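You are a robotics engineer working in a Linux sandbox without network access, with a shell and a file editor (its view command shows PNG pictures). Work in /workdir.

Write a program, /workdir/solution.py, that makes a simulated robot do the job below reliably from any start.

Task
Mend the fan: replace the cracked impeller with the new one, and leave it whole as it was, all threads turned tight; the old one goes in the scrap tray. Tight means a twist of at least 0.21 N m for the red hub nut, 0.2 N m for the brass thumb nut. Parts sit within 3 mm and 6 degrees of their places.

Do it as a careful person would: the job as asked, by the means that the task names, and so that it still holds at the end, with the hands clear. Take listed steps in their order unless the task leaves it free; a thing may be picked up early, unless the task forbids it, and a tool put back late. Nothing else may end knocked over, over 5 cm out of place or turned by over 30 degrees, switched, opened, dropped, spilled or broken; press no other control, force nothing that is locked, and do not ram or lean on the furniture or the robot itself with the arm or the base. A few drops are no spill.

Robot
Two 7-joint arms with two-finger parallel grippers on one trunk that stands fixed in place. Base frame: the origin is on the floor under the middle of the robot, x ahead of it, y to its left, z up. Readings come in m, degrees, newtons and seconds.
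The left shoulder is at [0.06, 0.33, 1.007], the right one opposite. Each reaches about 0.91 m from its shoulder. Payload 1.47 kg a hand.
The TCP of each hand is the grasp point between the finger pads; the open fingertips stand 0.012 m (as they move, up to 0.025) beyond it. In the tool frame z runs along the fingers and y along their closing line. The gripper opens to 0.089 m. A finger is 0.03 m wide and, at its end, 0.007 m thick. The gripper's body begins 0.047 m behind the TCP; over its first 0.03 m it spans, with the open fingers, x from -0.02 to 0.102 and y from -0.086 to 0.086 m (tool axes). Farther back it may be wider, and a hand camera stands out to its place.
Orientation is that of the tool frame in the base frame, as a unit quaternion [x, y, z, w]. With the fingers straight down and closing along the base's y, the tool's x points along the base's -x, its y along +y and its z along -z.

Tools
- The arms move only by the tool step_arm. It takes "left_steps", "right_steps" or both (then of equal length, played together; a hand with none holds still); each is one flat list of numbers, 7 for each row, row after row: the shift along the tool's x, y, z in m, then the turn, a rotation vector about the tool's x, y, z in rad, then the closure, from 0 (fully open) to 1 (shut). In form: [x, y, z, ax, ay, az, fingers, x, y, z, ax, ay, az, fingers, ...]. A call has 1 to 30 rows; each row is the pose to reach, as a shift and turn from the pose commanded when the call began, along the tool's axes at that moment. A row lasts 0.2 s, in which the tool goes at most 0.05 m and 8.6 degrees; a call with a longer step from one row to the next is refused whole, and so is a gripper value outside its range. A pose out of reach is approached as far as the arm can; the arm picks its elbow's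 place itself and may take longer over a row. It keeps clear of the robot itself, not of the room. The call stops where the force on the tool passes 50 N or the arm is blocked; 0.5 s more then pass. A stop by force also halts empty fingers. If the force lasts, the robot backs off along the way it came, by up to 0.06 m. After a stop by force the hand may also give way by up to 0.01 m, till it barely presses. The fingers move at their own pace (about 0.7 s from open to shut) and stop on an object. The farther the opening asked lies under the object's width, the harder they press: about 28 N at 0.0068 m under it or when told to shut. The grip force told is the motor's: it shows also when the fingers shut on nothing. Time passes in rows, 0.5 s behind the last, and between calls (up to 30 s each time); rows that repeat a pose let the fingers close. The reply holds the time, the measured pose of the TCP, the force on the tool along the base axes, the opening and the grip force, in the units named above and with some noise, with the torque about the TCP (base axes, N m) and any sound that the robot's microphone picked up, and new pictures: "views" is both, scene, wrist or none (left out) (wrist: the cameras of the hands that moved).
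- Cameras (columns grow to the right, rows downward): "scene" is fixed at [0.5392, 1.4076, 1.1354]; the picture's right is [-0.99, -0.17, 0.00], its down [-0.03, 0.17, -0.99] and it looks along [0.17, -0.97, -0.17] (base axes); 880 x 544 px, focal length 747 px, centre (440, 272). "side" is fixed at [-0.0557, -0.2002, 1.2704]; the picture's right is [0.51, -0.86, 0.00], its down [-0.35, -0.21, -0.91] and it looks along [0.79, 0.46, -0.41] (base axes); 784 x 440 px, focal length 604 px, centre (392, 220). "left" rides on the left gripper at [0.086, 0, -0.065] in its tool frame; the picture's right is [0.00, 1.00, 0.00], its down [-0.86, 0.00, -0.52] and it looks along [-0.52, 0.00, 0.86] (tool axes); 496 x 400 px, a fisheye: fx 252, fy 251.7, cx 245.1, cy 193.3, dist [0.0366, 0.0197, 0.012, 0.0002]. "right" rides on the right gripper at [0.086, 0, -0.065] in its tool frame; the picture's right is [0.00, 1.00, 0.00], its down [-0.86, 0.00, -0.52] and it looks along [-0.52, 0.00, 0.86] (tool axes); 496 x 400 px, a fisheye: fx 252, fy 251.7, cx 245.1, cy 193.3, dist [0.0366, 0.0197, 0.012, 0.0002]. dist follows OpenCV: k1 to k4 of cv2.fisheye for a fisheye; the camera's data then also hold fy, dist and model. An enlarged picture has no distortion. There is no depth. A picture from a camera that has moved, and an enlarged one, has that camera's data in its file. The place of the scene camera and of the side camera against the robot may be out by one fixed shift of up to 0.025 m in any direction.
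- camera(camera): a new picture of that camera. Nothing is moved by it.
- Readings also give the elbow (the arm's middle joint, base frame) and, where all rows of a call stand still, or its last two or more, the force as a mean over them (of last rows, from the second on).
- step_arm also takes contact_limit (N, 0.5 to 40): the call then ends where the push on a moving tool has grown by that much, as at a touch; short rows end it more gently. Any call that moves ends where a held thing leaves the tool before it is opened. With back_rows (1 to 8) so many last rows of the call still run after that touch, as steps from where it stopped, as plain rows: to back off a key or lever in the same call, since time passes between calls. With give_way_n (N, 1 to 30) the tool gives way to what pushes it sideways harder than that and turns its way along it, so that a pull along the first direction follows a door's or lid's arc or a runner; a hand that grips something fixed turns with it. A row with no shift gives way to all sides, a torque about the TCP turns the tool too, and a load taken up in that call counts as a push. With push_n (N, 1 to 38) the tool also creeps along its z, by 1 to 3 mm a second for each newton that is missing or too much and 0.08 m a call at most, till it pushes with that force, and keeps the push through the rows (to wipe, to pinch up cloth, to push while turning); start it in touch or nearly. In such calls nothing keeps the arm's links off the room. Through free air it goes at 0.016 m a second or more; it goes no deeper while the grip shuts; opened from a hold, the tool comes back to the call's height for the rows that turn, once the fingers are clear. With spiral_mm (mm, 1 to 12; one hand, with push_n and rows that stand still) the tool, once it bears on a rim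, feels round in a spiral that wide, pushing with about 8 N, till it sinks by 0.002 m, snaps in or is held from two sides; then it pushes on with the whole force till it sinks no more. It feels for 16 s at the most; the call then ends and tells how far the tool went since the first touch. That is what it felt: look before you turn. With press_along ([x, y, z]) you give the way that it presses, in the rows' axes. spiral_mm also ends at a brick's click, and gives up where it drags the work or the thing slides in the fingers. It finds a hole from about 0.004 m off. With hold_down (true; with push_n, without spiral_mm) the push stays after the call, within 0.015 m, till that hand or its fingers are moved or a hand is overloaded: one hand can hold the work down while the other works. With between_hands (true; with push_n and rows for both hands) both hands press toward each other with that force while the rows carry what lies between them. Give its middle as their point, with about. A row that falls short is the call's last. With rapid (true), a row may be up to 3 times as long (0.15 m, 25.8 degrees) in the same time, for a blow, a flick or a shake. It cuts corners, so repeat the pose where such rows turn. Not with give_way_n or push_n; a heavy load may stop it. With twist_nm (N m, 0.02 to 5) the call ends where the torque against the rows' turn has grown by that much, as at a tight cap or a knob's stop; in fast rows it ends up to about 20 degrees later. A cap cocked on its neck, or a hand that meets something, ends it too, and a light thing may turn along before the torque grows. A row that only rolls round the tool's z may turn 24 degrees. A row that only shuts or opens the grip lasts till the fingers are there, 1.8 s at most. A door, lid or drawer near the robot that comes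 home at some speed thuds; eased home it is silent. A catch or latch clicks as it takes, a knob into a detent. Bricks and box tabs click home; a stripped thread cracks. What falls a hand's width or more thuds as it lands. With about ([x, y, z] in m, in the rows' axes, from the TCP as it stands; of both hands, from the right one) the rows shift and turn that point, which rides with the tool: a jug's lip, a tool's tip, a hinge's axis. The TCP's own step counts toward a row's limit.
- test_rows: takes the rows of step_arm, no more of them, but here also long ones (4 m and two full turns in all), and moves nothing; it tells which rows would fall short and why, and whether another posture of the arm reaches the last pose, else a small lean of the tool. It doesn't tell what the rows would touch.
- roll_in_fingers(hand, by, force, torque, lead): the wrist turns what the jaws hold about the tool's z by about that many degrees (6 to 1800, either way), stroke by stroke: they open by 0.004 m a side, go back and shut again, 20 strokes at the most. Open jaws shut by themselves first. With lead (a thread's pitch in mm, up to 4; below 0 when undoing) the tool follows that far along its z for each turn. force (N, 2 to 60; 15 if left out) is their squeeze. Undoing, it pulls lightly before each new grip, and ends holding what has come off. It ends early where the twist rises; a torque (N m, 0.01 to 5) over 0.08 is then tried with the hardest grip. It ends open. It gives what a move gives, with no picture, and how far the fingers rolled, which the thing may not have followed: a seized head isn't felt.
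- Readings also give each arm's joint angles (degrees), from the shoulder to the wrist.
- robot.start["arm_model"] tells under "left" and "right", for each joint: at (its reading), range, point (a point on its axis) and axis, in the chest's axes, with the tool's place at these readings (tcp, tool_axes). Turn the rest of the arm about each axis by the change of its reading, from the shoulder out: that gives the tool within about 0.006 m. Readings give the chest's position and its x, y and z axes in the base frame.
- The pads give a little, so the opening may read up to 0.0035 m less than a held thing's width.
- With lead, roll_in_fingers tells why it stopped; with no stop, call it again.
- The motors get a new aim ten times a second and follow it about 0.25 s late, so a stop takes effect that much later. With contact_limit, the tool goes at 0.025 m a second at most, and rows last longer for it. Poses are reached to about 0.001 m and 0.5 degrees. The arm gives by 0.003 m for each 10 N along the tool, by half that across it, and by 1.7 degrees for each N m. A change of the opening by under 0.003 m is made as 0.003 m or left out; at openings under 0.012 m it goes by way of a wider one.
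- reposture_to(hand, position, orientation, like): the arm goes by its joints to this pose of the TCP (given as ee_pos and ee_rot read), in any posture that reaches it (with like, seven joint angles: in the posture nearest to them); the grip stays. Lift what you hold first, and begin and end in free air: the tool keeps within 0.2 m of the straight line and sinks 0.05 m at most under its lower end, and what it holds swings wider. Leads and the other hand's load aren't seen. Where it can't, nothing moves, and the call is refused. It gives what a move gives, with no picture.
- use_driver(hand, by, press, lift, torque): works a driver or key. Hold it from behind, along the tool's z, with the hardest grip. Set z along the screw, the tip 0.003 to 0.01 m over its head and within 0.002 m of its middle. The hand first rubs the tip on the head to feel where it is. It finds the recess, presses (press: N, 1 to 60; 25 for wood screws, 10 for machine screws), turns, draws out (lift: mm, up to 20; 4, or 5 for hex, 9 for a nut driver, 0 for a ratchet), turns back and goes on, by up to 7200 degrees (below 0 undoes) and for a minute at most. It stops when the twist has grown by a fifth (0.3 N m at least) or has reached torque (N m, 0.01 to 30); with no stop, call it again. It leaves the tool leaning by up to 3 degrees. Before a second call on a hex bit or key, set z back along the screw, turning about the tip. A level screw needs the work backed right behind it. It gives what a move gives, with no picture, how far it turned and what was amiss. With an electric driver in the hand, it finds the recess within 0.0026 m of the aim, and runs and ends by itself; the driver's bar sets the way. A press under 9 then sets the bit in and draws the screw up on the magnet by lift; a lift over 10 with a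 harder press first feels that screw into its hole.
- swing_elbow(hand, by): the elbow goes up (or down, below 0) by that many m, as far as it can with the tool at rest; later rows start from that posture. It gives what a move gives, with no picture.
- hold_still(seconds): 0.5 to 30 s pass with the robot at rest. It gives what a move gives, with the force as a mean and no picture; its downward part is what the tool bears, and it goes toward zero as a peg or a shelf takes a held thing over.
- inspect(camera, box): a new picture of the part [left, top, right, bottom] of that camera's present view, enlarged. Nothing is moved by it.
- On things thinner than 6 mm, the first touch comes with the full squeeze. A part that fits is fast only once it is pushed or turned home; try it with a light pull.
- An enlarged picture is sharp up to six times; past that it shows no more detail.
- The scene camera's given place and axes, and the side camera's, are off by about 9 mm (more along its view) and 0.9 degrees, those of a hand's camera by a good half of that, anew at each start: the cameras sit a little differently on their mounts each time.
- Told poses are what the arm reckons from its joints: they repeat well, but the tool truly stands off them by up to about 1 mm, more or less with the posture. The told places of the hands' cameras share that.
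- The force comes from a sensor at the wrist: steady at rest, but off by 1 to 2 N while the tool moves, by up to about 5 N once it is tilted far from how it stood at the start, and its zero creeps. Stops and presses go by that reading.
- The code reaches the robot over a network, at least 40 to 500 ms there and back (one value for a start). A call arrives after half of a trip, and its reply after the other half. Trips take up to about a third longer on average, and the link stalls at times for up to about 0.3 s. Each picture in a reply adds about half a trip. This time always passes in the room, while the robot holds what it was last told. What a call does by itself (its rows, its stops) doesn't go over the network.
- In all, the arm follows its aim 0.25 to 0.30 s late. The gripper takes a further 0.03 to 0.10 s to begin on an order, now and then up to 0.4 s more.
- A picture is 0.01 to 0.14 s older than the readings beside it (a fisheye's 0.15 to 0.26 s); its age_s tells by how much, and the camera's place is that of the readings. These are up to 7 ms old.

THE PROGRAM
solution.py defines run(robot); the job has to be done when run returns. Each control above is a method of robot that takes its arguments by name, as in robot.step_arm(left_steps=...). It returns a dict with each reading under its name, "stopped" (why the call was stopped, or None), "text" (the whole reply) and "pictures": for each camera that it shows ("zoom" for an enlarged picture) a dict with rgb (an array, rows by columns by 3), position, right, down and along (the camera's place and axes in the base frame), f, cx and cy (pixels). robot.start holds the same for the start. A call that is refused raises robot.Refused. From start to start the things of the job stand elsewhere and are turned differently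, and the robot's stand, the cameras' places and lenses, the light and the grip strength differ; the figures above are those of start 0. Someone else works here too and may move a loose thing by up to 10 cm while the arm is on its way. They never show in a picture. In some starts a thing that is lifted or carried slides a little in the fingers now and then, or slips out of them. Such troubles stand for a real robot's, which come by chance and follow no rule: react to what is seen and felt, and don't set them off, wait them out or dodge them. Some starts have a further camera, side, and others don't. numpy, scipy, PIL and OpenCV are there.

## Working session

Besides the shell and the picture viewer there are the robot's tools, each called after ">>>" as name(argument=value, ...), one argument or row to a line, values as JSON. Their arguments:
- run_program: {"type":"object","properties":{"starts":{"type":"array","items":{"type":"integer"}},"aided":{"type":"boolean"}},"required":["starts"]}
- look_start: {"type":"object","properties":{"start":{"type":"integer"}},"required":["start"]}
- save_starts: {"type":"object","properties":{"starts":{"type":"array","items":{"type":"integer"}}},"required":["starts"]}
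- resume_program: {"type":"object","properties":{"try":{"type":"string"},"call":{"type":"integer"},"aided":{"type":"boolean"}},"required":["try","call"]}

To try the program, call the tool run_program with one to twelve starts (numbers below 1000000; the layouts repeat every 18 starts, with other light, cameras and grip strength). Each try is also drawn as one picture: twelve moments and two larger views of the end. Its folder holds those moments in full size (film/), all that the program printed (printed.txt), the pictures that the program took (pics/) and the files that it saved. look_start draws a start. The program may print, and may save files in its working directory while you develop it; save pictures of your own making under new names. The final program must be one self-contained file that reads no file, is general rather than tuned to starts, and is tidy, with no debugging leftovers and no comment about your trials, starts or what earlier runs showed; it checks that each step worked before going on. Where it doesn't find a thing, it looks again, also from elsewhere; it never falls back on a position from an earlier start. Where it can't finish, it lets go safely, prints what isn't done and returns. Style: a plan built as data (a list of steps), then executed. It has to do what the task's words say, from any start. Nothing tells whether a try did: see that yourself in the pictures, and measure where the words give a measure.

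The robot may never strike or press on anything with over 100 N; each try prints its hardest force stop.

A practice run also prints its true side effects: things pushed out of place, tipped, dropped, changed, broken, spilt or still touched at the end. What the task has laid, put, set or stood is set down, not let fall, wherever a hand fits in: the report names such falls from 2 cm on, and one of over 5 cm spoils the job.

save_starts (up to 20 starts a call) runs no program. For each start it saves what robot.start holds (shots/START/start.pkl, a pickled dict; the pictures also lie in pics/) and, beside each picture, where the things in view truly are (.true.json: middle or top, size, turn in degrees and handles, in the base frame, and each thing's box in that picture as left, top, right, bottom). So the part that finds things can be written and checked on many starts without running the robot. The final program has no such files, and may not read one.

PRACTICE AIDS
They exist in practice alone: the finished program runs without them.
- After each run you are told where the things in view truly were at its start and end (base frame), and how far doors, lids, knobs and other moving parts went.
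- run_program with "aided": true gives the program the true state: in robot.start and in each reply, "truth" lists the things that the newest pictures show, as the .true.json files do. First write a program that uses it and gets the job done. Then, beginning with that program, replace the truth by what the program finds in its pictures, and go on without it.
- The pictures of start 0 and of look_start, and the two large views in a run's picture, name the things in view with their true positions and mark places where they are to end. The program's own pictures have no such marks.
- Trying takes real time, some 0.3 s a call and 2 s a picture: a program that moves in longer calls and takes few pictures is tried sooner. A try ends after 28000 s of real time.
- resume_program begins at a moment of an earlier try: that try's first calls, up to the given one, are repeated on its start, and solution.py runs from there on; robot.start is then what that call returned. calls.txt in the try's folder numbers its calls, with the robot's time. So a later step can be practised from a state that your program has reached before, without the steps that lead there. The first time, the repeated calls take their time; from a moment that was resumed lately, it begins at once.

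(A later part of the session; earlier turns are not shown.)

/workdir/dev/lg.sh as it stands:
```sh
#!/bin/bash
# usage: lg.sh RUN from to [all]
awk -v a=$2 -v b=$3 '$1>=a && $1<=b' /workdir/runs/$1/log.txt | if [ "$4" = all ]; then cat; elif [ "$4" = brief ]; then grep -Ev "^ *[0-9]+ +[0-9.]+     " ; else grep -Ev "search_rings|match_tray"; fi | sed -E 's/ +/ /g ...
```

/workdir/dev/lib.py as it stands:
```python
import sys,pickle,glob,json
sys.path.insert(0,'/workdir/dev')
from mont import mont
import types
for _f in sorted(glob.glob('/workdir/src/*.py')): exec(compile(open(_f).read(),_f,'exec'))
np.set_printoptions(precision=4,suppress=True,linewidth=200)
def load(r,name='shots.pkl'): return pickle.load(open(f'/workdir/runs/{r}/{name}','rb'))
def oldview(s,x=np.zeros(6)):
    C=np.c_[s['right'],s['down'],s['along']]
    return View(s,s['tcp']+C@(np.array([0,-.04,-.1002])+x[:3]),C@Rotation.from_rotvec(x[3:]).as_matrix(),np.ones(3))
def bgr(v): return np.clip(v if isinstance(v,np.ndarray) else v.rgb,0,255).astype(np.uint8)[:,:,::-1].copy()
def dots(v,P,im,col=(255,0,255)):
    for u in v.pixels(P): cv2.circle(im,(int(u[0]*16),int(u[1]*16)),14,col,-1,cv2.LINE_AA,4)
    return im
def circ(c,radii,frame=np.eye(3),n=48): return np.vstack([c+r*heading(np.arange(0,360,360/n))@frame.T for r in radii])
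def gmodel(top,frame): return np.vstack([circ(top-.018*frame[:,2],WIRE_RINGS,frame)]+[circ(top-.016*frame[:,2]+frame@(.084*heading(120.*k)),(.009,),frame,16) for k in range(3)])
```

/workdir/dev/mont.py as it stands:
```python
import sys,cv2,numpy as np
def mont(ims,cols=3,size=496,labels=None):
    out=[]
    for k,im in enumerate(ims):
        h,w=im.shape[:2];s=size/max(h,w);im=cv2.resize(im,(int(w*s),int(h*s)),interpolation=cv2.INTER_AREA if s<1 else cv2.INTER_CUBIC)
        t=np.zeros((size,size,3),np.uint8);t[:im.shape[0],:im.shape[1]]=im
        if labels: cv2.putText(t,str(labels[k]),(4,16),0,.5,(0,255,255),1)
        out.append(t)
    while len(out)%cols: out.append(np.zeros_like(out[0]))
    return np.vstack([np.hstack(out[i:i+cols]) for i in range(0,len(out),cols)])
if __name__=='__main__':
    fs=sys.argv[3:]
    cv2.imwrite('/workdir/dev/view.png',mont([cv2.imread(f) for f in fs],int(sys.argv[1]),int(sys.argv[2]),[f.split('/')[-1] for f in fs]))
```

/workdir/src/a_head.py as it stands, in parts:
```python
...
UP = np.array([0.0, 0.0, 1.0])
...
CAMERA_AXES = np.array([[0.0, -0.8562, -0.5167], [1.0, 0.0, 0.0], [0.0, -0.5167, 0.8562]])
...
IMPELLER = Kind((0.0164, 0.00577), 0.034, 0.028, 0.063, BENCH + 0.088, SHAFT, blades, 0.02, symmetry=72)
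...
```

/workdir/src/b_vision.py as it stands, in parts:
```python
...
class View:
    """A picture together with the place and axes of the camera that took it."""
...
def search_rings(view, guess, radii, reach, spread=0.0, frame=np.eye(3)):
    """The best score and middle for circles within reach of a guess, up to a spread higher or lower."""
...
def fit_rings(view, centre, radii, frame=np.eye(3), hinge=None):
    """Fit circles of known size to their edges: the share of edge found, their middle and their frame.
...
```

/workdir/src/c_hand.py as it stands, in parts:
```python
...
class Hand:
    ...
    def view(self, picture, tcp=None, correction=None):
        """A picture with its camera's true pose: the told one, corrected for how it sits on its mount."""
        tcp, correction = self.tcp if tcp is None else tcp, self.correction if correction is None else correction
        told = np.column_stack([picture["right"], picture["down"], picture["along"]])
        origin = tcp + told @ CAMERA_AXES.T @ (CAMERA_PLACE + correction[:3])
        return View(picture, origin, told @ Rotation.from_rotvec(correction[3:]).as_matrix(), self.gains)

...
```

>>> run_program(
  starts=[5,12,0,4],
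  aided=true,
)

```text
start 5: the program ran to its end; ended at 1009 s after 491 calls; force stops 0; side effects: none; picture: runs/015_start5/film.png
truly, at the start (base frame, m): fan motor middle [0.515, 0.201, 0.806], turned -67.0 degrees; new impeller middle [0.369, -0.061, 0.754], turned 108.0 degrees; fan guard middle [0.524, 0.204, 0.866], turned -67.0 degrees; red hub nut middle [0.515, 0.201, 0.835], turned -67.0 degrees; brass thumb nut middle [0.593, 0.233, 0.867], turned -67.0 degrees; brass thumb nut middle [0.449, 0.252, 0.867], turned -67.0 degrees; brass thumb nut middle [0.505, 0.117, 0.867], turned -67.0 degrees; cracked impeller middle [0.515, 0.201, 0.814], turned -67.0 degrees; scrap top [0.586, -0.145, 0.744], turned -90.0 degrees; scrap tray middle [0.586, -0.145, 0.755], turned -90.0 degrees
truly, at the end (base frame, m): fan motor middle [0.515, 0.201, 0.806], turned -67.0 degrees; new impeller middle [0.515, 0.201, 0.814], turned 148.0 degrees; fan guard middle [0.523, 0.204, 0.866], turned -67.0 degrees; red hub nut middle [0.515, 0.201, 0.835], turned -140.0 degrees; brass thumb nut middle [0.592, 0.234, 0.867], turned -146.0 degrees; brass thumb nut middle [0.448, 0.252, 0.867], turned -130.0 degrees; brass thumb nut middle [0.504, 0.118, 0.867], turned -137.0 degrees; cracked impeller middle [0.588, -0.145, 0.758], turned -86.0 degrees; scrap top [0.586, -0.145, 0.744], turned -90.0 degrees; yellow lead middle [0.432, -0.54, 0.743]; yellow plug middle [0.56, -0.51, 0.748], turned -90.0 degrees; yellow plug middle [0.56, -0.57, 0.748], turned -90.0 degrees
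The fan is mended.

start 12: the program ran to its end; ended at 813 s after 476 calls; force stops 0; side effects: none; picture: runs/015_start12/film.png
truly, at the start (base frame, m): fan motor middle [0.69, 0.063, 0.806], turned -97.0 degrees; new impeller middle [0.537, -0.244, 0.754], turned -43.0 degrees; fan guard middle [0.699, 0.062, 0.866], turned -97.0 degrees; red hub nut middle [0.69, 0.063, 0.835], turned -97.0 degrees; brass thumb nut middle [0.773, 0.053, 0.867], turned -97.0 degrees; brass thumb nut middle [0.657, 0.14, 0.867], turned -97.0 degrees; brass thumb nut middle [0.64, -0.004, 0.867], turned -97.0 degrees; cracked impeller middle [0.69, 0.064, 0.814], turned -97.0 degrees; scrap top [0.736, -0.245, 0.744], turned -90.0 degrees; scrap tray middle [0.736, -0.245, 0.755], turned -90.0 degrees
truly, at the end (base frame, m): fan motor middle [0.6, 0.094, 0.806], turned -94.0 degrees; new impeller middle [0.6, 0.095, 0.814], turned -22.0 degrees; fan guard middle [0.705, 0.342, 0.75], turned -30.0 degrees; red hub nut middle [0.5, 0.319, 0.747], turned -126.0 degrees; brass thumb nut middle [0.55, 0.285, 0.747], turned -109.0 degrees; brass thumb nut middle [0.545, 0.359, 0.747], turned -140.0 degrees; brass thumb nut middle [0.496, 0.254, 0.747], turned -35.0 degrees; cracked impeller middle [0.738, -0.243, 0.758], turned -103.0 degrees; scrap top [0.736, -0.245, 0.744], turned -90.0 degrees; scrap tray middle [0.736, -0.245, 0.755], turned -90.0 degrees; leaflet middle [1.01, 0.067, 0.873], turned -95.0 degrees
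put on new impeller: the new impeller does not sit in its place
put on new impeller: the collar is not to be found
put on new impeller: the collar is not to be found
put on new impeller: the collar is not to be found
put on new impeller: the collar is not to be found
Not done: put on new impeller; put on hub nut; tighten hub nut; put on guard; put on first thumb nut; tighten first thumb nut; put on second thumb nut; tighten second thumb nut; put on third thumb nut; tighten third thumb nut; push fan back; withdraw

start 0: the program ran to its end; ended at 1137 s after 535 calls; force stops 0; side effects: cf guard on the floor; picture: runs/015_start0/film.png
truly, at the start (base frame, m): fan motor middle [0.667, 0.301, 0.806], turned -47.0 degrees; new impeller middle [0.599, 0.026, 0.754], turned -100.0 degrees; fan guard middle [0.673, 0.307, 0.866], turned -47.0 degrees; red hub nut middle [0.667, 0.301, 0.835], turned -47.0 degrees; brass thumb nut middle [0.729, 0.358, 0.867], turned -47.0 degrees; brass thumb nut middle [0.587, 0.326, 0.867], turned -47.0 degrees; brass thumb nut middle [0.685, 0.219, 0.867], turned -47.0 degrees; cracked impeller middle [0.667, 0.301, 0.814], turned -47.0 degrees; scrap top [0.786, -0.045, 0.744], turned -90.0 degrees; scrap tray middle [0.786, -0.045, 0.755], turned -90.0 degrees
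truly, at the end (base frame, m): fan motor middle [0.666, 0.301, 0.806], turned -47.0 degrees; new impeller middle [0.666, 0.301, 0.814], turned -48.0 degrees; fan guard middle [0.393, 0.189, 0.01], turned 136.0 degrees; red hub nut middle [0.666, 0.301, 0.835], turned -132.0 degrees; brass thumb nut middle [0.728, 0.358, 0.867], turned -108.0 degrees; brass thumb nut middle [0.586, 0.326, 0.867], turned -113.0 degrees; brass thumb nut middle [0.685, 0.219, 0.867], turned -109.0 degrees; cracked impeller middle [0.788, -0.043, 0.758], turned -87.0 degrees; scrap top [0.786, -0.045, 0.744], turned -90.0 degrees
The fan is mended.

start 4: the program ran to its end; ended at 1240 s after 539 calls; force stops 0; side effects: none; picture: runs/015_start4/film.png
truly, at the start (base frame, m): fan motor middle [0.704, 0.178, 0.806], turned -103.0 degrees; new impeller middle [0.488, 0.097, 0.754], turned 65.0 degrees; fan guard middle [0.713, 0.176, 0.866], turned -103.0 degrees; red hub nut middle [0.704, 0.178, 0.835], turned -103.0 degrees; brass thumb nut middle [0.786, 0.16, 0.867], turned -103.0 degrees; brass thumb nut middle [0.679, 0.258, 0.867], turned -103.0 degrees; brass thumb nut middle [0.647, 0.116, 0.867], turned -103.0 degrees; cracked impeller middle [0.704, 0.178, 0.814], turned -103.0 degrees; scrap top [0.578, -0.136, 0.744], turned 24.0 degrees; scrap tray middle [0.578, -0.136, 0.755], turned 24.0 degrees
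truly, at the end (base frame, m): fan motor middle [0.705, 0.18, 0.806], turned -101.0 degrees; new impeller middle [0.706, 0.179, 0.814], turned 114.0 degrees; fan guard middle [0.713, 0.178, 0.866], turned -101.0 degrees; red hub nut middle [0.705, 0.18, 0.835], turned -176.0 degrees; brass thumb nut middle [0.788, 0.164, 0.867], turned -172.0 degrees; brass thumb nut middle [0.678, 0.259, 0.867], turned -162.0 degrees; brass thumb nut middle [0.65, 0.116, 0.867], turned 175.0 degrees; cracked impeller middle [0.578, -0.134, 0.758], turned -130.0 degrees; scrap top [0.578, -0.136, 0.744], turned 24.0 degrees; yellow lead middle [0.532, -0.49, 0.743]
put on new impeller: the new impeller is no longer where it was
The fan is mended.
```

```bash
cd /workdir; n=$(grep "STEP ('put_on', 'guard')" runs/015_start0/log.txt | awk '{print $1}'); dev/lg.sh 015_start0 $n $((n+45))
```

```text
 359 757.1 l 4 [0.6663 0.3019 0.9403] yaw 1.6 lean -0.1 J7 -1.3 w 0.0384 F [0.4, 0.4, 0.0] Tz 0.0 
 359 757.1 STEP ('put_on', 'guard')
 360 758.9 l 4 [0.7293 0.3581 0.9393] yaw 2.4 lean -0.1 J7 -5.4 w 0.0384 F [0.5, 0.3, 0.0] Tz 0.0 
 361 758.9 fit_rings 0.94 [0.731 0.3588 0.8762]
 361 758.9 sight_mark ((0.002,), 0.872) [0.7292 0.3583 0.875 ] -> [0.7281 0.3586 0.872 ]
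 362 761.0 l 5 [0.587 0.326 0.9401] yaw -0.3 lean 0.2 J7 -3.2 w 0.0384 F [0.9, 0.7, -0.2] Tz -0.01 
 363 761.0 fit_rings 1.00 [0.5884 0.3264 0.8755]
 363 761.0 sight_mark ((0.002,), 0.872) [0.5872 0.3267 0.875 ] -> [0.586 0.3264 0.872 ]
 364 763.3 l 5 [0.6856 0.2196 0.9398] yaw -10.1 lean -0.1 J7 -3.9 w 0.0384 F [0.5, 0.5, 0.1] Tz 0.0 
 365 763.3 fit_rings 1.00 [0.6871 0.2194 0.8753]
 365 763.3 sight_mark ((0.002,), 0.872) [0.6856 0.2195 0.875 ] -> [0.6849 0.2198 0.872 ]
 365 763.3 settle_fan [0.6663 0.3016 0.74 ] 42.76749118323216
 366 766.4 l 10 [0.5782 0.5311 0.9787] yaw 21.1 lean 0.1 J7 -6.4 w 0.0503 F [0.4, 0.2, -0.3] Tz 0.0 
 367 766.4 fit_guard 0.83 [0.6151 0.545 0.7582]
 367 766.4 examine guard True guess [0.6155 0.5454 0.76 ] -> [0.6151 0.545 0.7582] spin 79.8 | fan guard [0.617, 0.553] top 0.76 yaw -10.0 tilt 0
 368 768.4 l 3 [0.6153 0.5455 0.9386] yaw 19.9 lean -0.4 J7 -9.1 w 0.0503 F [0.5, 0.3, -0.1] Tz 0.0 
 369 770.1 l 5 [0.6154 0.5453 0.8006] yaw 19.9 lean -0.3 J7 -12.9 w 0.0503 F [0.3, 0.2, -0.3] Tz 0.0 
 370 770.1 fit_guard 0.61 [0.6156 0.5454 0.7588]
 370 770.1 examine guard True guess [0.6151 0.545 0.7582] -> [0.6156 0.5454 0.7588] spin 79.6 | fan guard [0.617, 0.553] top 0.76 yaw -10.0 tilt 0
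 371 771.7 l 2 [0.6157 0.5453 0.7898] yaw 19.9 lean -0.3 J7 -13.1 w 0.0503 F [0.5, 0.4, 0.0] Tz 0.0 
 372 774.0 l 8 [0.6151 0.5456 0.7701] yaw 19.9 lean -0.3 J7 -13.6 w 0.0503 F [0.5, 0.3, -0.3] Tz -0.01 {'cl': 5} 
 373 775.2 l 1 [0.6151 0.5457 0.7702] yaw 19.9 lean -0.3 J7 -13.6 w 0.0372 F [0.6, 0.4, -0.1] Tz -0.02 
 374 777.2 l 6 [0.6158 0.5454 0.7738] yaw 19.9 lean -0.3 J7 -13.5 w 0.0372 F [0.6, 0.2, -1.4] Tz 0.0 {'cl': 4} 
 375 780.5 l 13 [0.6145 0.5461 0.819 ] yaw 19.9 lean -0.3 J7 -12.2 w 0.0372 F [0.3, 0.5, -1.3] Tz 0.0 {'cl': 6} 
 376 782.3 l 5 [0.6141 0.5468 0.9398] yaw 19.9 lean -0.2 J7 -9.6 w 0.0372 F [0.5, 0.3, -1.3] Tz 0.0 
 377 784.8 l 8 [0.5806 0.305 0.9398] yaw -2.9 lean -0.5 J7 -2.6 w 0.0372 F [0.7, 0.4, -1.1] Tz -0.01 
 378 784.8 fit_rings 0.81 [0.6669 0.3015 0.8434]
 378 784.8 sight_mark ((0.01345, 0.00518), 0.843) [0.6663 0.3016 0.876 ] -> [0.6669 0.3015 0.843 ]
 379 786.7 l 4 [0.6669 0.3017 0.9388] yaw -2.4 lean -0.2 J7 -5.3 w 0.0372 F [0.3, 0.2, -1.4] Tz 0.0 
 380 786.7 fit_guard 0.59 [0.6673 0.3018 0.9291]
 380 786.7 fit_guard 0.59 [0.6673 0.3018 0.9291]
 380 786.7 fit_guard 0.59 [0.6673 0.3018 0.9292]
 380 786.7 check_load True [ 0.0004 -0.0001 0.0097] lean -0.1 spin 59.7 [0.6673 0.3018 0.9291] | fan guard [0.671, 0.309] top 0.93 yaw -33.0 tilt 0
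 381 788.5 l 3 [0.6661 0.3018 0.9406] yaw -16.9 lean -0.3 J7 -18.7 w 0.0372 F [0.5, 0.4, -1.3] Tz -0.01 
 382 789.7 l 2 [0.6671 0.3016 0.9096] yaw -16.9 lean 0.1 J7 -19.3 w 0.0372 F [0.4, 0.0, -1.3] Tz 0.0 
 383 790.9 l 2 [0.666 0.301 0.9056] yaw -16.9 lean -0.2 J7 -18.9 w 0.0372 F [0.4, 0.3, -1.5] Tz 0.0 
 384 792.8 l 6 [0.6667 0.3014 0.8905] yaw -16.9 lean -0.4 J7 -19.5 w 0.0372 F [0.5, 0.3, -1.3] Tz 0.0 {'cl': 5} 
 385 795.0 l 9 [0.667 0.302 0.8861] yaw -16.9 lean -0.2 J7 -19.3 w 0.0372 F [0.6, 0.4, -0.2] Tz 0.01 {'cl': 5} stopped in row 7 : TOUCH
 385 795.0 lower 0.0004
 386 796.1 l 1 [0.667 0.302 0.8861] yaw -16.9 lean -0.2 J7 -19.3 w 0.0476 F [0.5, 0.3, -0.2] Tz 0.0 
 387 796.1 fit_guard 0.45 [0.6675 0.3021 0.8764]
 387 796.1 examine guard True guess [0.6669 0.3015 0.876 ] -> [0.6675 0.3021 0.8764] spin 43.0 | fan guard [0.673, 0.308] top 0.876 yaw -47.0 tilt 0
 387 796.1 STEP ('put_on', 'first thumb nut')
 388 797.9 l 3 [0.6661 0.3012 0.9398] yaw -16.9 lean -0.1 J7 -18.5 w 0.0372 F [0.5, 0.3, -1.6] Tz -0.01 
 389 799.9 l 6 [0.5546 0.1453 0.9396] yaw -20.5 lean 0.1 J7 -1.5 w 0.0372 F [0.4, 0.5, -1.4] Tz 0.0 
 390 799.9 examine first thumb nut False guess [0.5551 0.1448 0.755 ] -> [0.5551 0.1448 0.755 ] spin 116.9 | brass thumb nut [0.555, 0.145] top 0.755 yaw 151.0 tilt 0
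 391 802.0 l 5 [0.4709 0.1774 1.0617] yaw -20.6 lean 25.2 J7 3.0 w 0.0364 F [0.9, 0.1, -0.6] Tz -0.03 
 393 804.1 l 5 [0.5527 0.1466 0.9388] yaw -20.6 lean -0.2 J7 -1.3 w 0.0364 F [0.5, 0.2, -0.1] Tz -0.01 ['heard: thud, thud']
 395 804.1 fit_rings 0.76 [0.5554 0.1455 0.7563]
 395 804.1 examine first thumb nut True guess [0.5531 0.1468 0.755 ] -> [0.555 0.1456 0.755 ] spin 116.9 | brass thumb nut [0.555, 0.145] top 0.755 yaw 151.0 tilt 0
 396 808.1 l 12 [0.5558 0.1461 0.9403] yaw 260.2 lean -0.0 J7 -79.6 w 0.0364 F [0.3, 0.3, 0.0] Tz 0.0 
 397 809.9 l 5 [0.5543 0.1449 0.7961] yaw 260.2 lean -0.0 J7 -80.5 w 0.0364 F [0.5, 0.4, -0.1] Tz 0.0 
 398 809.9 fit_rings 0.94 [0.5551 0.145 0.7554]
 398 809.9 examine first thumb nut True guess [0.555 0.1456 0.755 ] -> [0.5551 0.1453 0.755 ] spin 116.9 | brass thumb nut [0.555, 0.145] top 0.755 yaw 151.0 tilt 0
 399 811.5 l 2 [0.555 0.1459 0.7859] yaw 260.2 lean 0.2 J7 -80.6 w 0.0364 F [0.6, 0.3, 0.1] Tz 0.0 
 400 813.8 l 8 [0.5554 0.145 0.7668] yaw 260.2 lean -0.0 J7 -80.5 w 0.0364 F [0.4, 0.2, -0.1] Tz 0.0 {'cl': 5} 
 401 815.0 l 1 [0.5555 0.1449 0.7669] yaw 260.2 lean -0.0 J7 -80.5 w 0.0245 F [0.5, 0.2, 0.1] Tz 0.0 
 402 817.0 l 6 [0.5554 0.1452 0.7704] yaw 260.2 lean -0.0 J7 -80.5 w 0.0245 F [0.4, 0.3, -0.6] Tz 0.0 {'cl': 4} 
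 403 820.3 l 13 [0.5557 0.1449 0.8159] yaw 260.2 lean 0.2 J7 -80.2 w 0.0245 F [0.3, 0.5, -0.5] Tz 0.0 {'cl': 6} 
 404 822.1 l 5 [0.5553 0.1449 0.9401] yaw 260.2 lean 0.1 J7 -79.6 w 0.0245 F [0.3, 0.3, -0.6] Tz 0.0 
```

```bash
cd /workdir && n=$(grep "STEP ('put_on', 'new" runs/015_start12/log.txt | awk '{print $1}'); dev/lg.sh 015_start12 $((n+8)) $((n+32)) all
```

```text
 308 618.2 l 2 [ 0.537 -0.2418 0.8013] yaw -50.1 lean 10.0 J7 -1.9 w 0.0473 F [0.2, -0.3, -1.1] Tz 0.01 
 309 620.6 l 8 [ 0.5365 -0.2413 0.7823] yaw -50.1 lean 10.0 J7 -1.9 w 0.0473 F [-0.1, -0.1, -1.1] Tz 0.01 {'cl': 5} 
 310 621.7 l 1 [ 0.5366 -0.2414 0.7826] yaw -50.1 lean 10.0 J7 -1.9 w 0.0337 F [0.0, -0.1, -1.1] Tz 0.02 
 311 623.7 l 6 [ 0.5367 -0.241 0.7865] yaw -50.2 lean 10.0 J7 -2.2 w 0.0337 F [0.0, -0.1, -1.7] Tz 0.01 {'cl': 4} 
 312 627.0 l 13 [ 0.5361 -0.2415 0.8303] yaw -50.1 lean 10.0 J7 -1.6 w 0.0337 F [0.1, -0.3, -1.7] Tz 0.01 {'cl': 6} 
 313 628.7 l 4 [ 0.5272 -0.2303 0.9401] yaw -50.0 lean 10.0 J7 -1.4 w 0.0337 F [0.0, 0.1, -1.3] Tz 0.0 
 314 631.5 l 10 [0.5228 0.1298 0.9406] yaw -23.5 lean 9.8 J7 -0.3 w 0.0337 F [0.1, -0.2, -1.3] Tz 0.01 
 315 631.5 search_rings 0.76 [0.6009 0.095 0.842 ]
 315 631.5 fit_rings 1.00 [0.601 0.0949 0.841 ]
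 315 631.5 sight_mark ((0.003,), 0.842) [0.6011 0.0952 0.828 ] -> [0.6009 0.095 0.842 ]
 316 633.3 l 4 [0.6013 0.0943 0.9401] yaw -23.5 lean 10.4 J7 -5.3 w 0.0337 F [0.2, -0.3, -1.1] Tz 0.0 
 317 633.3 search_rings 0.74 [0.6033 0.0936 0.9245]
 317 633.3 fit_rings 0.86 [0.6044 0.0931 0.926 ]
 317 633.3 check_load True [ 0.0007 -0.0002 0.0144] lean 9.8 spin 14.1 [0.6044 0.0931 0.926 ] | new impeller [0.603, 0.092] top 0.926 yaw -17.0 tilt 0
 318 634.9 l 2 [0.6004 0.0952 0.9403] yaw -28.6 lean 9.7 J7 -11.1 w 0.0337 F [0.2, -0.1, -1.3] Tz 0.0 
 319 636.2 l 3 [0.5976 0.0967 0.8917] yaw -28.9 lean 9.8 J7 -13.0 w 0.0337 F [0.1, -0.1, -1.2] Tz 0.01 
 320 637.4 l 2 [0.5983 0.0956 0.8885] yaw -28.9 lean 9.8 J7 -13.0 w 0.0337 F [0.1, -0.1, -1.4] Tz 0.02 
 321 641.1 l 15 [0.5983 0.097 0.8471] yaw -28.5 lean 9.8 J7 -13.9 w 0.0337 F [-0.1, -0.1, -1.3] Tz 0.01 {'cl': 5} 
 322 643.3 l 9 [0.5983 0.0968 0.8424] yaw -28.6 lean 10.0 J7 -13.5 w 0.0337 F [-0.1, 0.0, -0.3] Tz 0.01 {'cl': 5} stopped in row 7 : TOUCH
 322 643.3 lower 0.0003
 323 644.5 l 1 [0.5982 0.0968 0.8424] yaw -28.6 lean 9.9 J7 -13.5 w 0.0435 F [-0.1, -0.1, -0.9] Tz 0.01 
 324 644.5 search_rings 0.56 [0.6026 0.0946 0.83 ]
 324 644.5 fit_rings 0.63 [0.6031 0.0945 0.8306]
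 324 644.5 examine new impeller True guess [0.6009 0.095 0.828 ] -> [0.6031 0.0945 0.8306] spin -14.4 | new impeller [0.6, 0.095] top 0.828 yaw -22.0 tilt 0
 324 644.5 TROUBLE the new impeller does not sit in its place
 325 646.0 r 1 [ 0.3609 -0.46 1.1198] yaw -23.4 lean -0.1 J7 16.6 w 0.0568 F [0.0, 0.0, 0.9] Tz 0.01 
 326 647.1 l 1 [0.5982 0.0968 0.8424] yaw -28.6 lean 9.9 J7 -13.5 w 0.0536 F [-0.1, -0.2, -0.7] Tz 0.02 
 327 648.7 l 4 [0.5979 0.0966 0.9406] yaw -28.5 lean 9.8 J7 -10.6 w 0.0536 F [0.1, -0.1, -1.0] Tz 0.01 
 328 649.8 r 2 [ 0.3609 -0.46 1.1198] yaw -23.4 lean -0.1 J7 16.6 w 0.0568 F [0.1, 0.1, 0.8] Tz 0.0 
 329 651.2 l 3 [0.6011 0.0959 0.9393] yaw -23.9 lean 0.2 J7 -5.6 w 0.0355 F [-0.2, 0.1, -0.5] Tz 0.01 
 330 651.2 search_rings 0.29 [0.5968 0.1005 0.8 ]
 330 651.2 examine collar False guess [0.6011 0.0952 0.8 ] -> [0.6011 0.0952 0.8 ] spin 0.0 | new impeller [0.6, 0.095] top 0.828 yaw -22.0 tilt 0
 331 653.2 l 5 [0.5187 0.1304 1.061 ] yaw -23.5 lean 24.9 J7 4.9 w 0.0355 F [0.5, -0.3, -1.4] Tz 0.01 
```

```bash
cd /workdir && ls runs/015_start12/pics | wc -l; ls runs/015_start12/pics | grep -E "^32[0-9]|^31[5-9]" | head -20; grep -n "" runs/015_start12/calls.txt | sed -n '320,326p'; ls runs/015_start12/pics | tail -5
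```

```text
326
316_zoom.json
316_zoom.png
317_zoom.json
317_zoom.png
319_zoom.json
319_zoom.png
320_zoom.json
320_zoom.png
321_right.json
321_right.png
324_zoom.json
324_zoom.png
320:320 637.4 s step_arm
321:321 641.1 s step_arm
322:322 643.3 s step_arm
323:323 644.5 s step_arm
324:324 644.6 s inspect
325:325 646.0 s step_arm
326:326 647.1 s step_arm
522_zoom.png
524_zoom.json
524_zoom.png
526_zoom.json
526_zoom.png
```

```bash
cd /workdir && ls runs/015_start12/pics | head -12; cat runs/015_start12/pics/324_zoom.json | head -c 600; echo; grep -c "" runs/015_start12/calls.txt; awk '$4=="inspect"||$4=="camera"{n++; if($1>=316&&$1<=330) print n,$0}' runs/015_start12/calls.txt; ls runs/015_start12/pics/*.png | wc -l; grep -l '"time_s": 644' runs/015_start12/pics/*.json
```

```text
000_left.json
000_left.png
000_right.json
000_right.png
000_scene.json
000_scene.png
000_side.json
000_side.png
001_left.json
001_left.png
002_right.json
002_right.png
{"position": [0.6208, -0.1041, 0.8757], "right": [0.0037, -1.0, 0.0002], "down": [-0.8542, -0.003, 0.5199], "along": [-0.5199, -0.0022, -0.8542], "f": 1394.0, "cx": 259.7, "cy": 97.0, "age_s": 0.219}
476
90 317 633.5 s inspect
91 324 644.6 s inspect
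92 330 651.4 s inspect
163
```

```bash
cd /workdir && cat > dev/pic.py <<'EOF'
"""pic.py RUN cols size call call ...  -> dev/view.png with the pictures taken at these calls"""
import sys,glob,cv2,numpy as np
sys.path.insert(0,'/workdir/dev')
from mont import mont
def table(run):
    calls=[int(l.split()[0]) for l in open(f'/workdir/runs/{run}/calls.txt') if l.split()[-1] in('inspect','camera')]
    pics=[p for p in sorted(glob.glob(f'/workdir/runs/{run}/pics/*.png'),key=lambda p:int(p.split('/')[-1].split('_')[0])) if not p.split('/')[-1].startswith('000')]
    return dict(zip(calls,pics))
if __name__=='__main__':
    T=table(sys.argv[1]);ims=[]
    for c in sys.argv[4:]:
        im=cv2.imread(T[int(c)]);cv2.putText(im,c,(5,25),0,.9,(0,255,0),2);ims.append(im)
    cv2.imwrite('/workdir/dev/view.png',mont(ims,int(sys.argv[2]),int(sys.argv[3])))
EOF
python3 dev/pic.py 015_start12 3 440 315 317 324
```

```text
(no output)
```

View /workdir/dev/view.png

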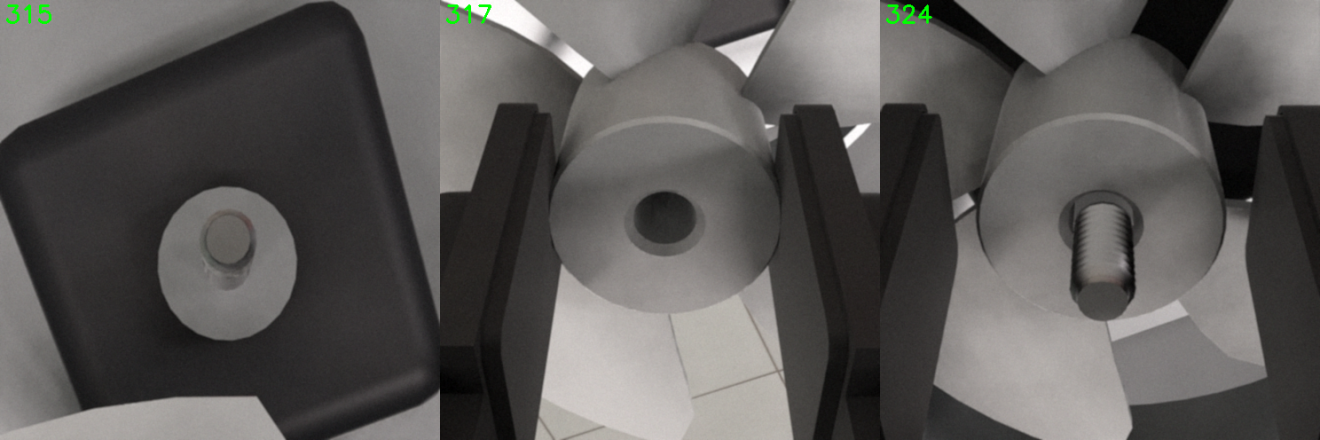

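```bash
cd /workdir/dev && cat >> lib.py <<'EOF'

def runview(run,call):
    """the View taken at a call of a logged run"""
    import re,pic
    p=pic.table(run)[call];j=json.load(open(p[:-3]+'json'));j['rgb']=cv2.imread(p)[:,:,::-1]
    side,corr='left',dict(left=np.zeros(6),right=np.zeros(6))
    for l in open(f'/workdir/runs/{run}/log.txt'):
        w=l.split()
        if int(w[0])>=call: break
        if w[2] in 'lr': side={'l':'left','r':'right'}[w[2]]
        if w[2]=='calibrate': corr[side]=np.array(l[l.index('[')+1:l.index(']')].split(),float)/1000
    c=corr[side];T=np.c_[j['right'],j['down'],j['along']]
    im=cv2.imread(f'/workdir/runs/{run}/pics/'+('001_left' if side=='left' else '002_right')+'.png')[:,:,::-1]
    sh=np.log(im.reshape(-1,3)+10.);g=np.exp(-np.median(sh-sh.mean(1,keepdims=True),axis=0))
    return View(j,np.array(j['position'])+T@CAMERA_AXES.T@c[:3],T@Rotation.from_rotvec(c[3:]).as_matrix(),g)
EOF
python3 - <<'EOF'
from lib import *
v=runview('015_start12',324);g=np.array([.6009,.095,.828])
for dz in np.arange(-4,5)*.001:
    s,c=search_rings(v,g+dz*UP,IMPELLER.rings,.005);f=fit_rings(v,c,IMPELLER.rings);print('%.3f %.2f'%(dz,s),c,'%.2f'%f[0],f[1])
EOF
grep -h "impeller True" /workdir/runs/015*/log.txt | sed -E 's/ +/ /g' | awk '{print}' | cut -c1-170 | sed -E 's/examine//; s/spin [-0-9.]+//; s/yaw.*//' | head -50
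```

```text
-0.004 0.41 [0.5994 0.0961 0.824 ] 0.39 [0.6007 0.0955 0.8259]
-0.003 0.44 [0.6002 0.0961 0.825 ] 0.35 [0.6013 0.0955 0.8268]
-0.002 0.49 [0.6005 0.0957 0.826 ] 0.85 [0.6021 0.0948 0.8287]
-0.001 0.53 [0.6009 0.0954 0.827 ] 0.85 [0.6021 0.0948 0.8287]
0.000 0.56 [0.6016 0.095  0.828 ] 0.85 [0.6021 0.0948 0.8287]
0.001 0.56 [0.6024 0.0946 0.829 ] 0.86 [0.6021 0.0948 0.8287]
0.002 0.56 [0.6031 0.0943 0.83  ] 0.85 [0.6021 0.0948 0.8287]
0.003 0.57 [0.6038 0.0939 0.831 ] 0.62 [0.6041 0.0937 0.8311]
0.004 0.56 [0.6045 0.0935 0.832 ] 0.62 [0.6041 0.0937 0.8311]
 39 61.3  new impeller True guess [0.598 0.0257 0.768 ] -> [0.599 0.0257 0.768 ]  | new impeller [0.599, 0.026] top 0.768 
 216 498.5  cracked impeller True guess [0.6673 0.3015 0.828 ] -> [0.6672 0.302 0.8296]  | cracked impeller [0.667, 0.301] top 0.828 
 219 502.1  cracked impeller True guess [0.6672 0.302 0.8296] -> [0.668 0.3017 0.8296]  | cracked impeller [0.667, 0.301] top 0.828 
 237 537.9  cracked impeller True guess [ 0.5904 -0.1299 0.768 ] -> [ 0.5898 -0.1333 0.7576]  | cracked impeller [0.59, -0.13] top 0.768 
 262 567.9  cracked impeller True guess [ 0.5898 -0.1333 0.7576] -> [ 0.5898 -0.1307 0.7681]  | cracked impeller [0.59, -0.13] top 0.768 
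 265 572.3  cracked impeller True guess [ 0.5898 -0.1307 0.7681] -> [ 0.5896 -0.1309 0.7681]  | cracked impeller [0.59, -0.13] top 0.768 
 286 604.8  cracked impeller True guess [ 0.7878 -0.0442 0.772 ] -> [ 0.788 -0.0439 0.772 ]  | cracked impeller [0.788, -0.043] top 0.772 
 291 614.0  new impeller True guess [0.599 0.0257 0.768 ] -> [0.5988 0.0258 0.768 ]  | new impeller [0.599, 0.026] top 0.768 
 294 618.0  new impeller True guess [0.5988 0.0258 0.768 ] -> [0.5999 0.0255 0.7692]  | new impeller [0.599, 0.026] top 0.768 
 311 646.8  new impeller True guess [0.667 0.3014 0.828 ] -> [0.6671 0.3015 0.8289]  | new impeller [0.666, 0.301] top 0.828 
 39 60.0  new impeller True guess [ 0.542 -0.2478 0.768 ] -> [ 0.5392 -0.2436 0.768 ]  | new impeller [0.537, -0.244] top 0.768 
 229 502.4  cracked impeller True guess [0.6011 0.0952 0.828 ] -> [0.6007 0.0953 0.828 ]  | cracked impeller [0.6, 0.095] top 0.828 
 232 505.9  cracked impeller True guess [0.6007 0.0953 0.828 ] -> [0.6009 0.0953 0.828 ]  | cracked impeller [0.6, 0.095] top 0.828 
 250 537.4  cracked impeller True guess [ 0.535 -0.1047 0.768 ] -> [ 0.5304 -0.1056 0.7629]  | cracked impeller [0.534, -0.105] top 0.768 
 275 567.1  cracked impeller True guess [ 0.5304 -0.1056 0.7629] -> [ 0.5341 -0.1052 0.7691]  | cracked impeller [0.534, -0.105] top 0.768 
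 278 571.6  cracked impeller True guess [ 0.5341 -0.1052 0.7691] -> [ 0.5343 -0.1052 0.7691]  | cracked impeller [0.534, -0.105] top 0.768 
 299 603.6  cracked impeller True guess [ 0.738 -0.2432 0.772 ] -> [ 0.7379 -0.2431 0.772 ]  | cracked impeller [0.738, -0.243] top 0.772 
 304 612.8  new impeller True guess [ 0.5392 -0.2436 0.768 ] -> [ 0.5389 -0.2439 0.768 ]  | new impeller [0.537, -0.244] top 0.768 
 307 616.7  new impeller True guess [ 0.5389 -0.2439 0.768 ] -> [ 0.5385 -0.2435 0.768 ]  | new impeller [0.537, -0.244] top 0.768 
 324 644.5  new impeller True guess [0.6009 0.095 0.828 ] -> [0.6031 0.0945 0.8306]  | new impeller [0.6, 0.095] top 0.828 
 39 70.2  new impeller True guess [0.492 0.0917 0.768 ] -> [0.4876 0.0965 0.768 ]  | new impeller [0.488, 0.097] top 0.768 
 230 563.7  cracked impeller True guess [0.6384 0.2327 0.828 ] -> [0.6386 0.2328 0.828 ]  | cracked impeller [0.638, 0.233] top 0.828 
 233 568.6  cracked impeller True guess [0.6386 0.2328 0.828 ] -> [0.6381 0.2328 0.828 ]  | cracked impeller [0.638, 0.233] top 0.828 
 258 610.3  cracked impeller True guess [ 0.5781 -0.1343 0.772 ] -> [ 0.5775 -0.1347 0.772 ]  | cracked impeller [0.578, -0.134] top 0.772 
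 263 616.0  new impeller True guess [0.4876 0.0965 0.768 ] -> [0.4879 0.0976 0.768 ]  | new impeller [0.488, 0.097] top 0.768 
 284 643.1  new impeller True guess [0.4719 0.0436 0.768 ] -> [0.4719 0.0438 0.768 ]  | new impeller [0.472, 0.044] top 0.768 
 287 648.5  new impeller True guess [0.4719 0.0438 0.768 ] -> [0.472 0.0444 0.768 ]  | new impeller [0.472, 0.044] top 0.768 
 304 680.6  new impeller True guess [0.6385 0.2328 0.828 ] -> [0.6387 0.2327 0.828 ]  | new impeller [0.639, 0.232] top 0.828 
 39 54.8  new impeller True guess [ 0.366 -0.0659 0.768 ] -> [ 0.369 -0.0622 0.768 ]  | new impeller [0.369, -0.061] top 0.768 
 214 464.1  cracked impeller True guess [0.516 0.1995 0.828 ] -> [0.516 0.2001 0.828 ]  | cracked impeller [0.515, 0.201] top 0.828 
 217 466.9  cracked impeller True guess [0.516 0.2001 0.828 ] -> [0.5164 0.1996 0.8291]  | cracked impeller [0.515, 0.201] top 0.828 
 238 496.4  cracked impeller True guess [ 0.5876 -0.147 0.772 ] -> [ 0.5877 -0.1461 0.772 ]  | cracked impeller [0.588, -0.145] top 0.772 
 243 500.0  new impeller True guess [ 0.369 -0.0622 0.768 ] -> [ 0.3693 -0.0618 0.768 ]  | new impeller [0.369, -0.061] top 0.768 
 246 503.2  new impeller True guess [ 0.3693 -0.0618 0.768 ] -> [ 0.3693 -0.0628 0.7692]  | new impeller [0.369, -0.061] top 0.768 
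 263 528.2  new impeller True guess [0.5164 0.1993 0.828 ] -> [0.5163 0.1992 0.8287]  | new impeller [0.515, 0.2] top 0.828 
```

```bash
cd /workdir && n=$(grep "STEP ('put_on', 'hub" runs/015_start4/log.txt | awk '{print $1}'); W=175 dev/lg.sh 015_start4 $((n+13)) $((n+50)) | grep -v fit_rings | sed -E 's/lean [-0-9.]+ //'; for r in 5 4 0; do echo $r; grep -E "lower|feel_in" runs/015_start$r/log.txt | awk '{printf "%s:%s ",$3,$4}'; echo; grep "check_load" runs/015_start$r/log.txt | sed -E 's/ +/ /g; s/spin.*\|//; s/check_load//' | cut -c1-70 | awk '{$2="";print}' | tr '\n' ';' | cut -c1-1100; done
```

```text
 317 706.9 l 5 [0.6145 0.0382 0.9401] yaw -59.7 J7 -31.2 w 0.0276 F [0.6, -0.3, 0.1] Tz 0.0 
 318 709.4 l 8 [0.6394 0.2331 0.9408] yaw -9.6 J7 -2.6 w 0.0276 F [0.6, -0.5, 0.5] Tz 0.0 
 319 709.4 sight_mark ((0.003,), 0.842) [0.6387 0.233 0.843 ] -> [0.6378 0.2323 0.842 ]
 320 711.5 l 2 [0.6381 0.2323 0.9394] yaw -9.5 J7 -2.4 w 0.0276 F [0.3, -0.1, 0.7] Tz 0.0 
 321 711.5 check_load True [-0.0006 -0.0002 0.0124] spin -145.2 [0.6376 0.2326 0.927 ] | red hub nut [0.637, 0.233] top 0.927 yaw -165.0 tilt 0
 322 713.6 l 2 [0.6373 0.2317 0.9405] yaw -10.0 J7 -2.8 w 0.0276 F [0.5, 0.0, 0.5] Tz -0.01 
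 323 715.1 l 3 [0.638 0.2325 0.8765] yaw -10.0 J7 -3.3 w 0.0276 F [0.4, -0.1, 0.5] Tz 0.0 
 324 716.5 l 2 [0.639 0.2317 0.8738] yaw -10.0 J7 -3.2 w 0.0276 F [0.5, 0.0, 0.6] Tz -0.01 
 325 718.3 l 4 [0.6383 0.2324 0.8673] yaw -10.0 J7 -3.3 w 0.0276 F [2.1, 0.2, 0.5] Tz 0.0 {'cl': 5} 
 326 720.3 l 9 [0.6388 0.2324 0.8631] yaw -10.0 J7 -3.1 w 0.0276 F [0.8, 0.4, 1.4] Tz 0.03 {'cl': 5} stopped in row 5 : TOUCH
 326 720.3 lower 0.0007
 327 721.6 l 1 [0.6378 0.2321 0.8632] yaw -10.0 J7 -3.3 w 0.0375 F [0.4, -0.1, 0.7] Tz -0.01 
 328 721.6 examine hub nut True guess [0.6378 0.2323 0.85 ] -> [0.6373 0.2331 0.85 ] spin -155.2 | red hub nut [0.638, 0.233] top 0.85 yaw -166.0 tilt 0
 328 721.6 STEP ('tighten', 'hub nut')
 329 723.7 l 2 [0.6376 0.2318 0.8621] yaw -10.0 J7 -3.4 w 0.0375 F [0.3, -0.2, 0.9] Tz 0.0 
 330 727.1 l 9 [0.6381 0.2326 0.8547] yaw 134.5 J7 131.4 w 0.0279 F [0.5, 0.3, 0.8] Tz 0.03 
 331 730.5 l 12 [0.6382 0.2327 0.8539] yaw 212.0 J7 -131.5 w 0.0279 F [-0.6, 0.4, 0.5] Tz -0.03 {'twist_nm': 0.15} 
 332 735.0 l 14 [0.6377 0.2332 0.8552] yaw 125.0 J7 123.0 w 0.0279 F [1.1, 0.6, 0.5] Tz 0.04 
 333 738.4 l 12 [0.6375 0.2322 0.8545] yaw 202.6 J7 -141.0 w 0.0279 F [0.3, 0.4, 0.9] Tz 0.03 {'twist_nm': 0.15} 
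 334 743.1 l 15 [0.638 0.2323 0.8541] yaw 124.7 J7 122.1 w 0.0267 F [0.6, 0.2, 0.7] Tz 0.02 
 335 746.5 l 12 [0.6382 0.2324 0.8532] yaw 202.8 J7 -140.5 w 0.0267 F [2.5, 0.6, 1.0] Tz 0.03 {'twist_nm': 0.15} 
 336 751.1 l 14 [0.6381 0.2328 0.8554] yaw 124.5 J7 122.3 w 0.0279 F [2.0, 0.8, 0.9] Tz 0.02 
 337 754.4 l 12 [0.638 0.2326 0.8546] yaw 202.1 J7 -141.1 w 0.0279 F [0.5, -0.1, 0.6] Tz 0.0 {'twist_nm': 0.15} 
 338 759.2 l 15 [0.6382 0.2328 0.8548] yaw 124.6 J7 122.1 w 0.0276 F [-0.3, 0.5, 1.0] Tz 0.02 
 339 762.6 l 12 [0.6379 0.2323 0.8538] yaw 202.3 J7 -140.9 w 0.0276 F [0.3, 0.0, 0.7] Tz 0.02 {'twist_nm': 0.15} 
 340 767.2 l 14 [0.6383 0.2324 0.8549] yaw 124.3 J7 121.9 w 0.0276 F [2.4, 0.0, 0.8] Tz 0.03 
 341 770.7 l 12 [0.6383 0.2326 0.8538] yaw 202.3 J7 -141.0 w 0.0276 F [2.5, 0.7, 0.7] Tz 0.02 {'twist_nm': 0.15} 
 342 775.5 l 15 [0.6383 0.2325 0.8551] yaw 124.5 J7 122.1 w 0.0279 F [1.0, -0.1, 0.9] Tz 0.03 
 343 778.8 l 12 [0.6383 0.2326 0.8542] yaw 202.3 J7 -141.0 w 0.0279 F [0.4, -0.5, 0.5] Tz -0.01 {'twist_nm': 0.15} 
 344 783.8 l 15 [0.638 0.233 0.8546] yaw 124.5 J7 122.0 w 0.0273 F [2.4, 0.6, 0.7] Tz 0.01 
 345 786.6 l 12 [0.6385 0.2316 0.854 ] yaw -64.2 J7 -53.7 w 0.0276 F [2.5, 0.1, 0.8] Tz -0.33 {'twist_nm': 0.15} stopped in row 10 : TWIST
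 346 786.6 examine hub nut True guess [0.6378 0.2323 0.843 ] -> [0.6381 0.233 0.843 ] spin -155.2 | red hub nut [0.638, 0.233] top 0.843 yaw -175.0 tilt 0
 347 790.3 l 6 [0.6378 0.2326 0.855 ] yaw 30.4 J7 34.9 w 0.0279 F [0.4, 0.3, 0.9] Tz 0.13 
 348 795.7 l 18 [0.638 0.2323 0.8548] yaw -41.0 J7 -31.4 w 0.0267 F [1.1, -0.8, 0.5] Tz 0.33 {'twist_nm': 0.33999999999999997} 
 349 798.4 l 5 [0.6381 0.2327 0.8558] yaw 9.8 J7 15.9 w 0.0276 F [-0.9, 0.6, 1.2] Tz 0.04 
 350 802.5 l 18 [0.6382 0.2326 0.8557] yaw -13.9 J7 -6.0 w 0.0273 F [0.6, 0.1, 0.7] Tz 0.03 {'twist_nm': 0.25} stopped in row 13 : TWIST
 351 803.8 l 1 [0.6382 0.2326 0.8557] yaw -13.8 J7 -5.9 w 0.0384 F [0.4, -0.2, 0.7] Tz -0.01 
 352 805.6 l 4 [0.6383 0.2326 0.9402] yaw -13.8 J7 -5.5 w 0.0384 F [0.4, -0.2, 0.7] Tz -0.01 
 352 805.6 STEP ('put_on', 'guard')
 353 807.4 l 4 [0.7213 0.2185 0.9392] yaw -9.2 J7 -1.2 w 0.0384 F [0.4, 0.1, 0.5] Tz -0.01 
 354 807.4 sight_mark ((0.002,), 0.872) [0.7214 0.2184 0.875 ] -> [0.721 0.2177 0.872 ]
5
lower:0.0004 lower:0.0005 lower:0.0004 lower:0.0008 lower:0.0008 lower:0.0007 lower:0.0010 lower:0.0015 lower:0.0005 lower:0.0004 lower:0.0013 lower:0.0007 
75  True [-0. 0.0001 0.0119] lean 0.5 brass thumb nut [0.369,;112  True [0.0008 0.0001 0.0118] lean 0.2 brass thumb nut [0.4;149  True [0.0004 0.0001 0.0117] lean 0.3 brass thumb nut [0.3;166  True [-0.0001 0.0001 0.0131] lean 0.2 fan guard [0.42, 0.;205  True [-0.0006 0.0001 0.0122] lean -0.1 red hub nut [0.346;227  True [0.0004 0.0001 0.0131] lean 0.8 cracked impeller [0.;256  True [0. 0.0001 0.0134] lean -0.1 new impeller [0.516, 0.;280  True [0.0013 0.0001 0.0105] lean 0.1 red hub nut [0.516,;332  True [0.0002 0.0001 0.0114] lean -0.1 fan guard [0.522, 0;356  True [0.0006 0.0002 0.0116] lean 0.1 brass thumb nut [0.5;403  True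 [0.0001 0.0002 0.0124] lean -0.0 brass thumb nut [0.;458  True [0.0005 0.0001 0.0119] lean 0.6 brass thumb nut [0.5;
4
lower:0.0003 lower:0.0002 lower:-0.0001 lower:0.0000 lower:0.0003 lower:0.0003 lower:0.0004 lower:0.0007 lower:0.0002 lower:0.0001 lower:0.0003 lower:0.0004 
90  True [ 0.0008 -0.0002 0.0122] lean -0.5 brass thumb nut [0;127  True [ 0.0004 -0.0002 0.0121] lean -0.2 brass thumb nut [;164  True [ 0.0007 -0.0002 0.0121] lean 0.1 brass thumb nut [0;182  True [-0.0008 -0.0003 0.0113] lean -0.1 fan guard [0.541,;221  True [ 0. -0.0003 0.011 ] lean -0.1 red hub nut [0.615, 0;247  True [ 0.0002 -0.0003 0.012 ] lean -0.3 cracked impeller;297  True [ 0.0003 -0.0002 0.0118] lean -0.3 new impeller [0.6;321  True [-0.0006 -0.0002 0.0124] lean 0.1 red hub nut [0.637;373  True [-0.0003 -0.0003 0.0117] lean -0.3 fan guard [0.641,;397  True [-0.0005 -0.0002 0.0114] lean -0.4 brass thumb nut [;444  True [-0. -0.0002 0.0123] lean -0.1 brass thumb nut [0.61;491  True [-0.0002 -0.0003 0.0117] lean -0.3 brass thumb nut;
0
lower:0.0006 lower:0.0004 lower:0.0007 lower:0.0006 lower:0.0009 lower:0.0009 lower:0.0005 lower:0.0008 lower:0.0011 lower:0.0004 lower:0.0004 lower:0.0005 lower:0.0006 
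76  True [ 0.0008 -0.0001 0.0112] lean -0.5 brass thumb nut [0;113  True [ 0.0001 -0. 0.0128] lean 0.3 brass thumb nut [0.684;150  True [ 0.0003 -0. 0.0115] lean 0.2 brass thumb nut [0.536;168  True [-0. -0.0002 0.0115] lean 0.1 fan guard [0.616, 0.55;207  True [-0.0012 -0.0001 0.0119] lean 0.2 red hub nut [0.595;227  True [-0.001 -0.0001 0.0125] lean 0.3 cracked impeller [0;275  True [-0.0007 0.0001 0.0173] lean 18.3 cracked impeller [;304  True [-0.0003 -0.0001 0.0125] lean -0.2 new impeller [0.6;328  True [ 0.0005 -0. 0.0112] lean -0.4 red hub nut [0.667, 0;380  True [ 0.0004 -0.0001 0.0097] lean -0.1 fan guard [0.671,;408  True [ 0. -0.0001 0.0116] lean 0.1 brass thumb nut [0.729;455  True [ 0.0006 -0.0001 0.0115] lean -0.3 brass thumb nut [;502  True [ 0.0006 -0.0001 0.0116] lean -0.1 brass thumb nut;
```

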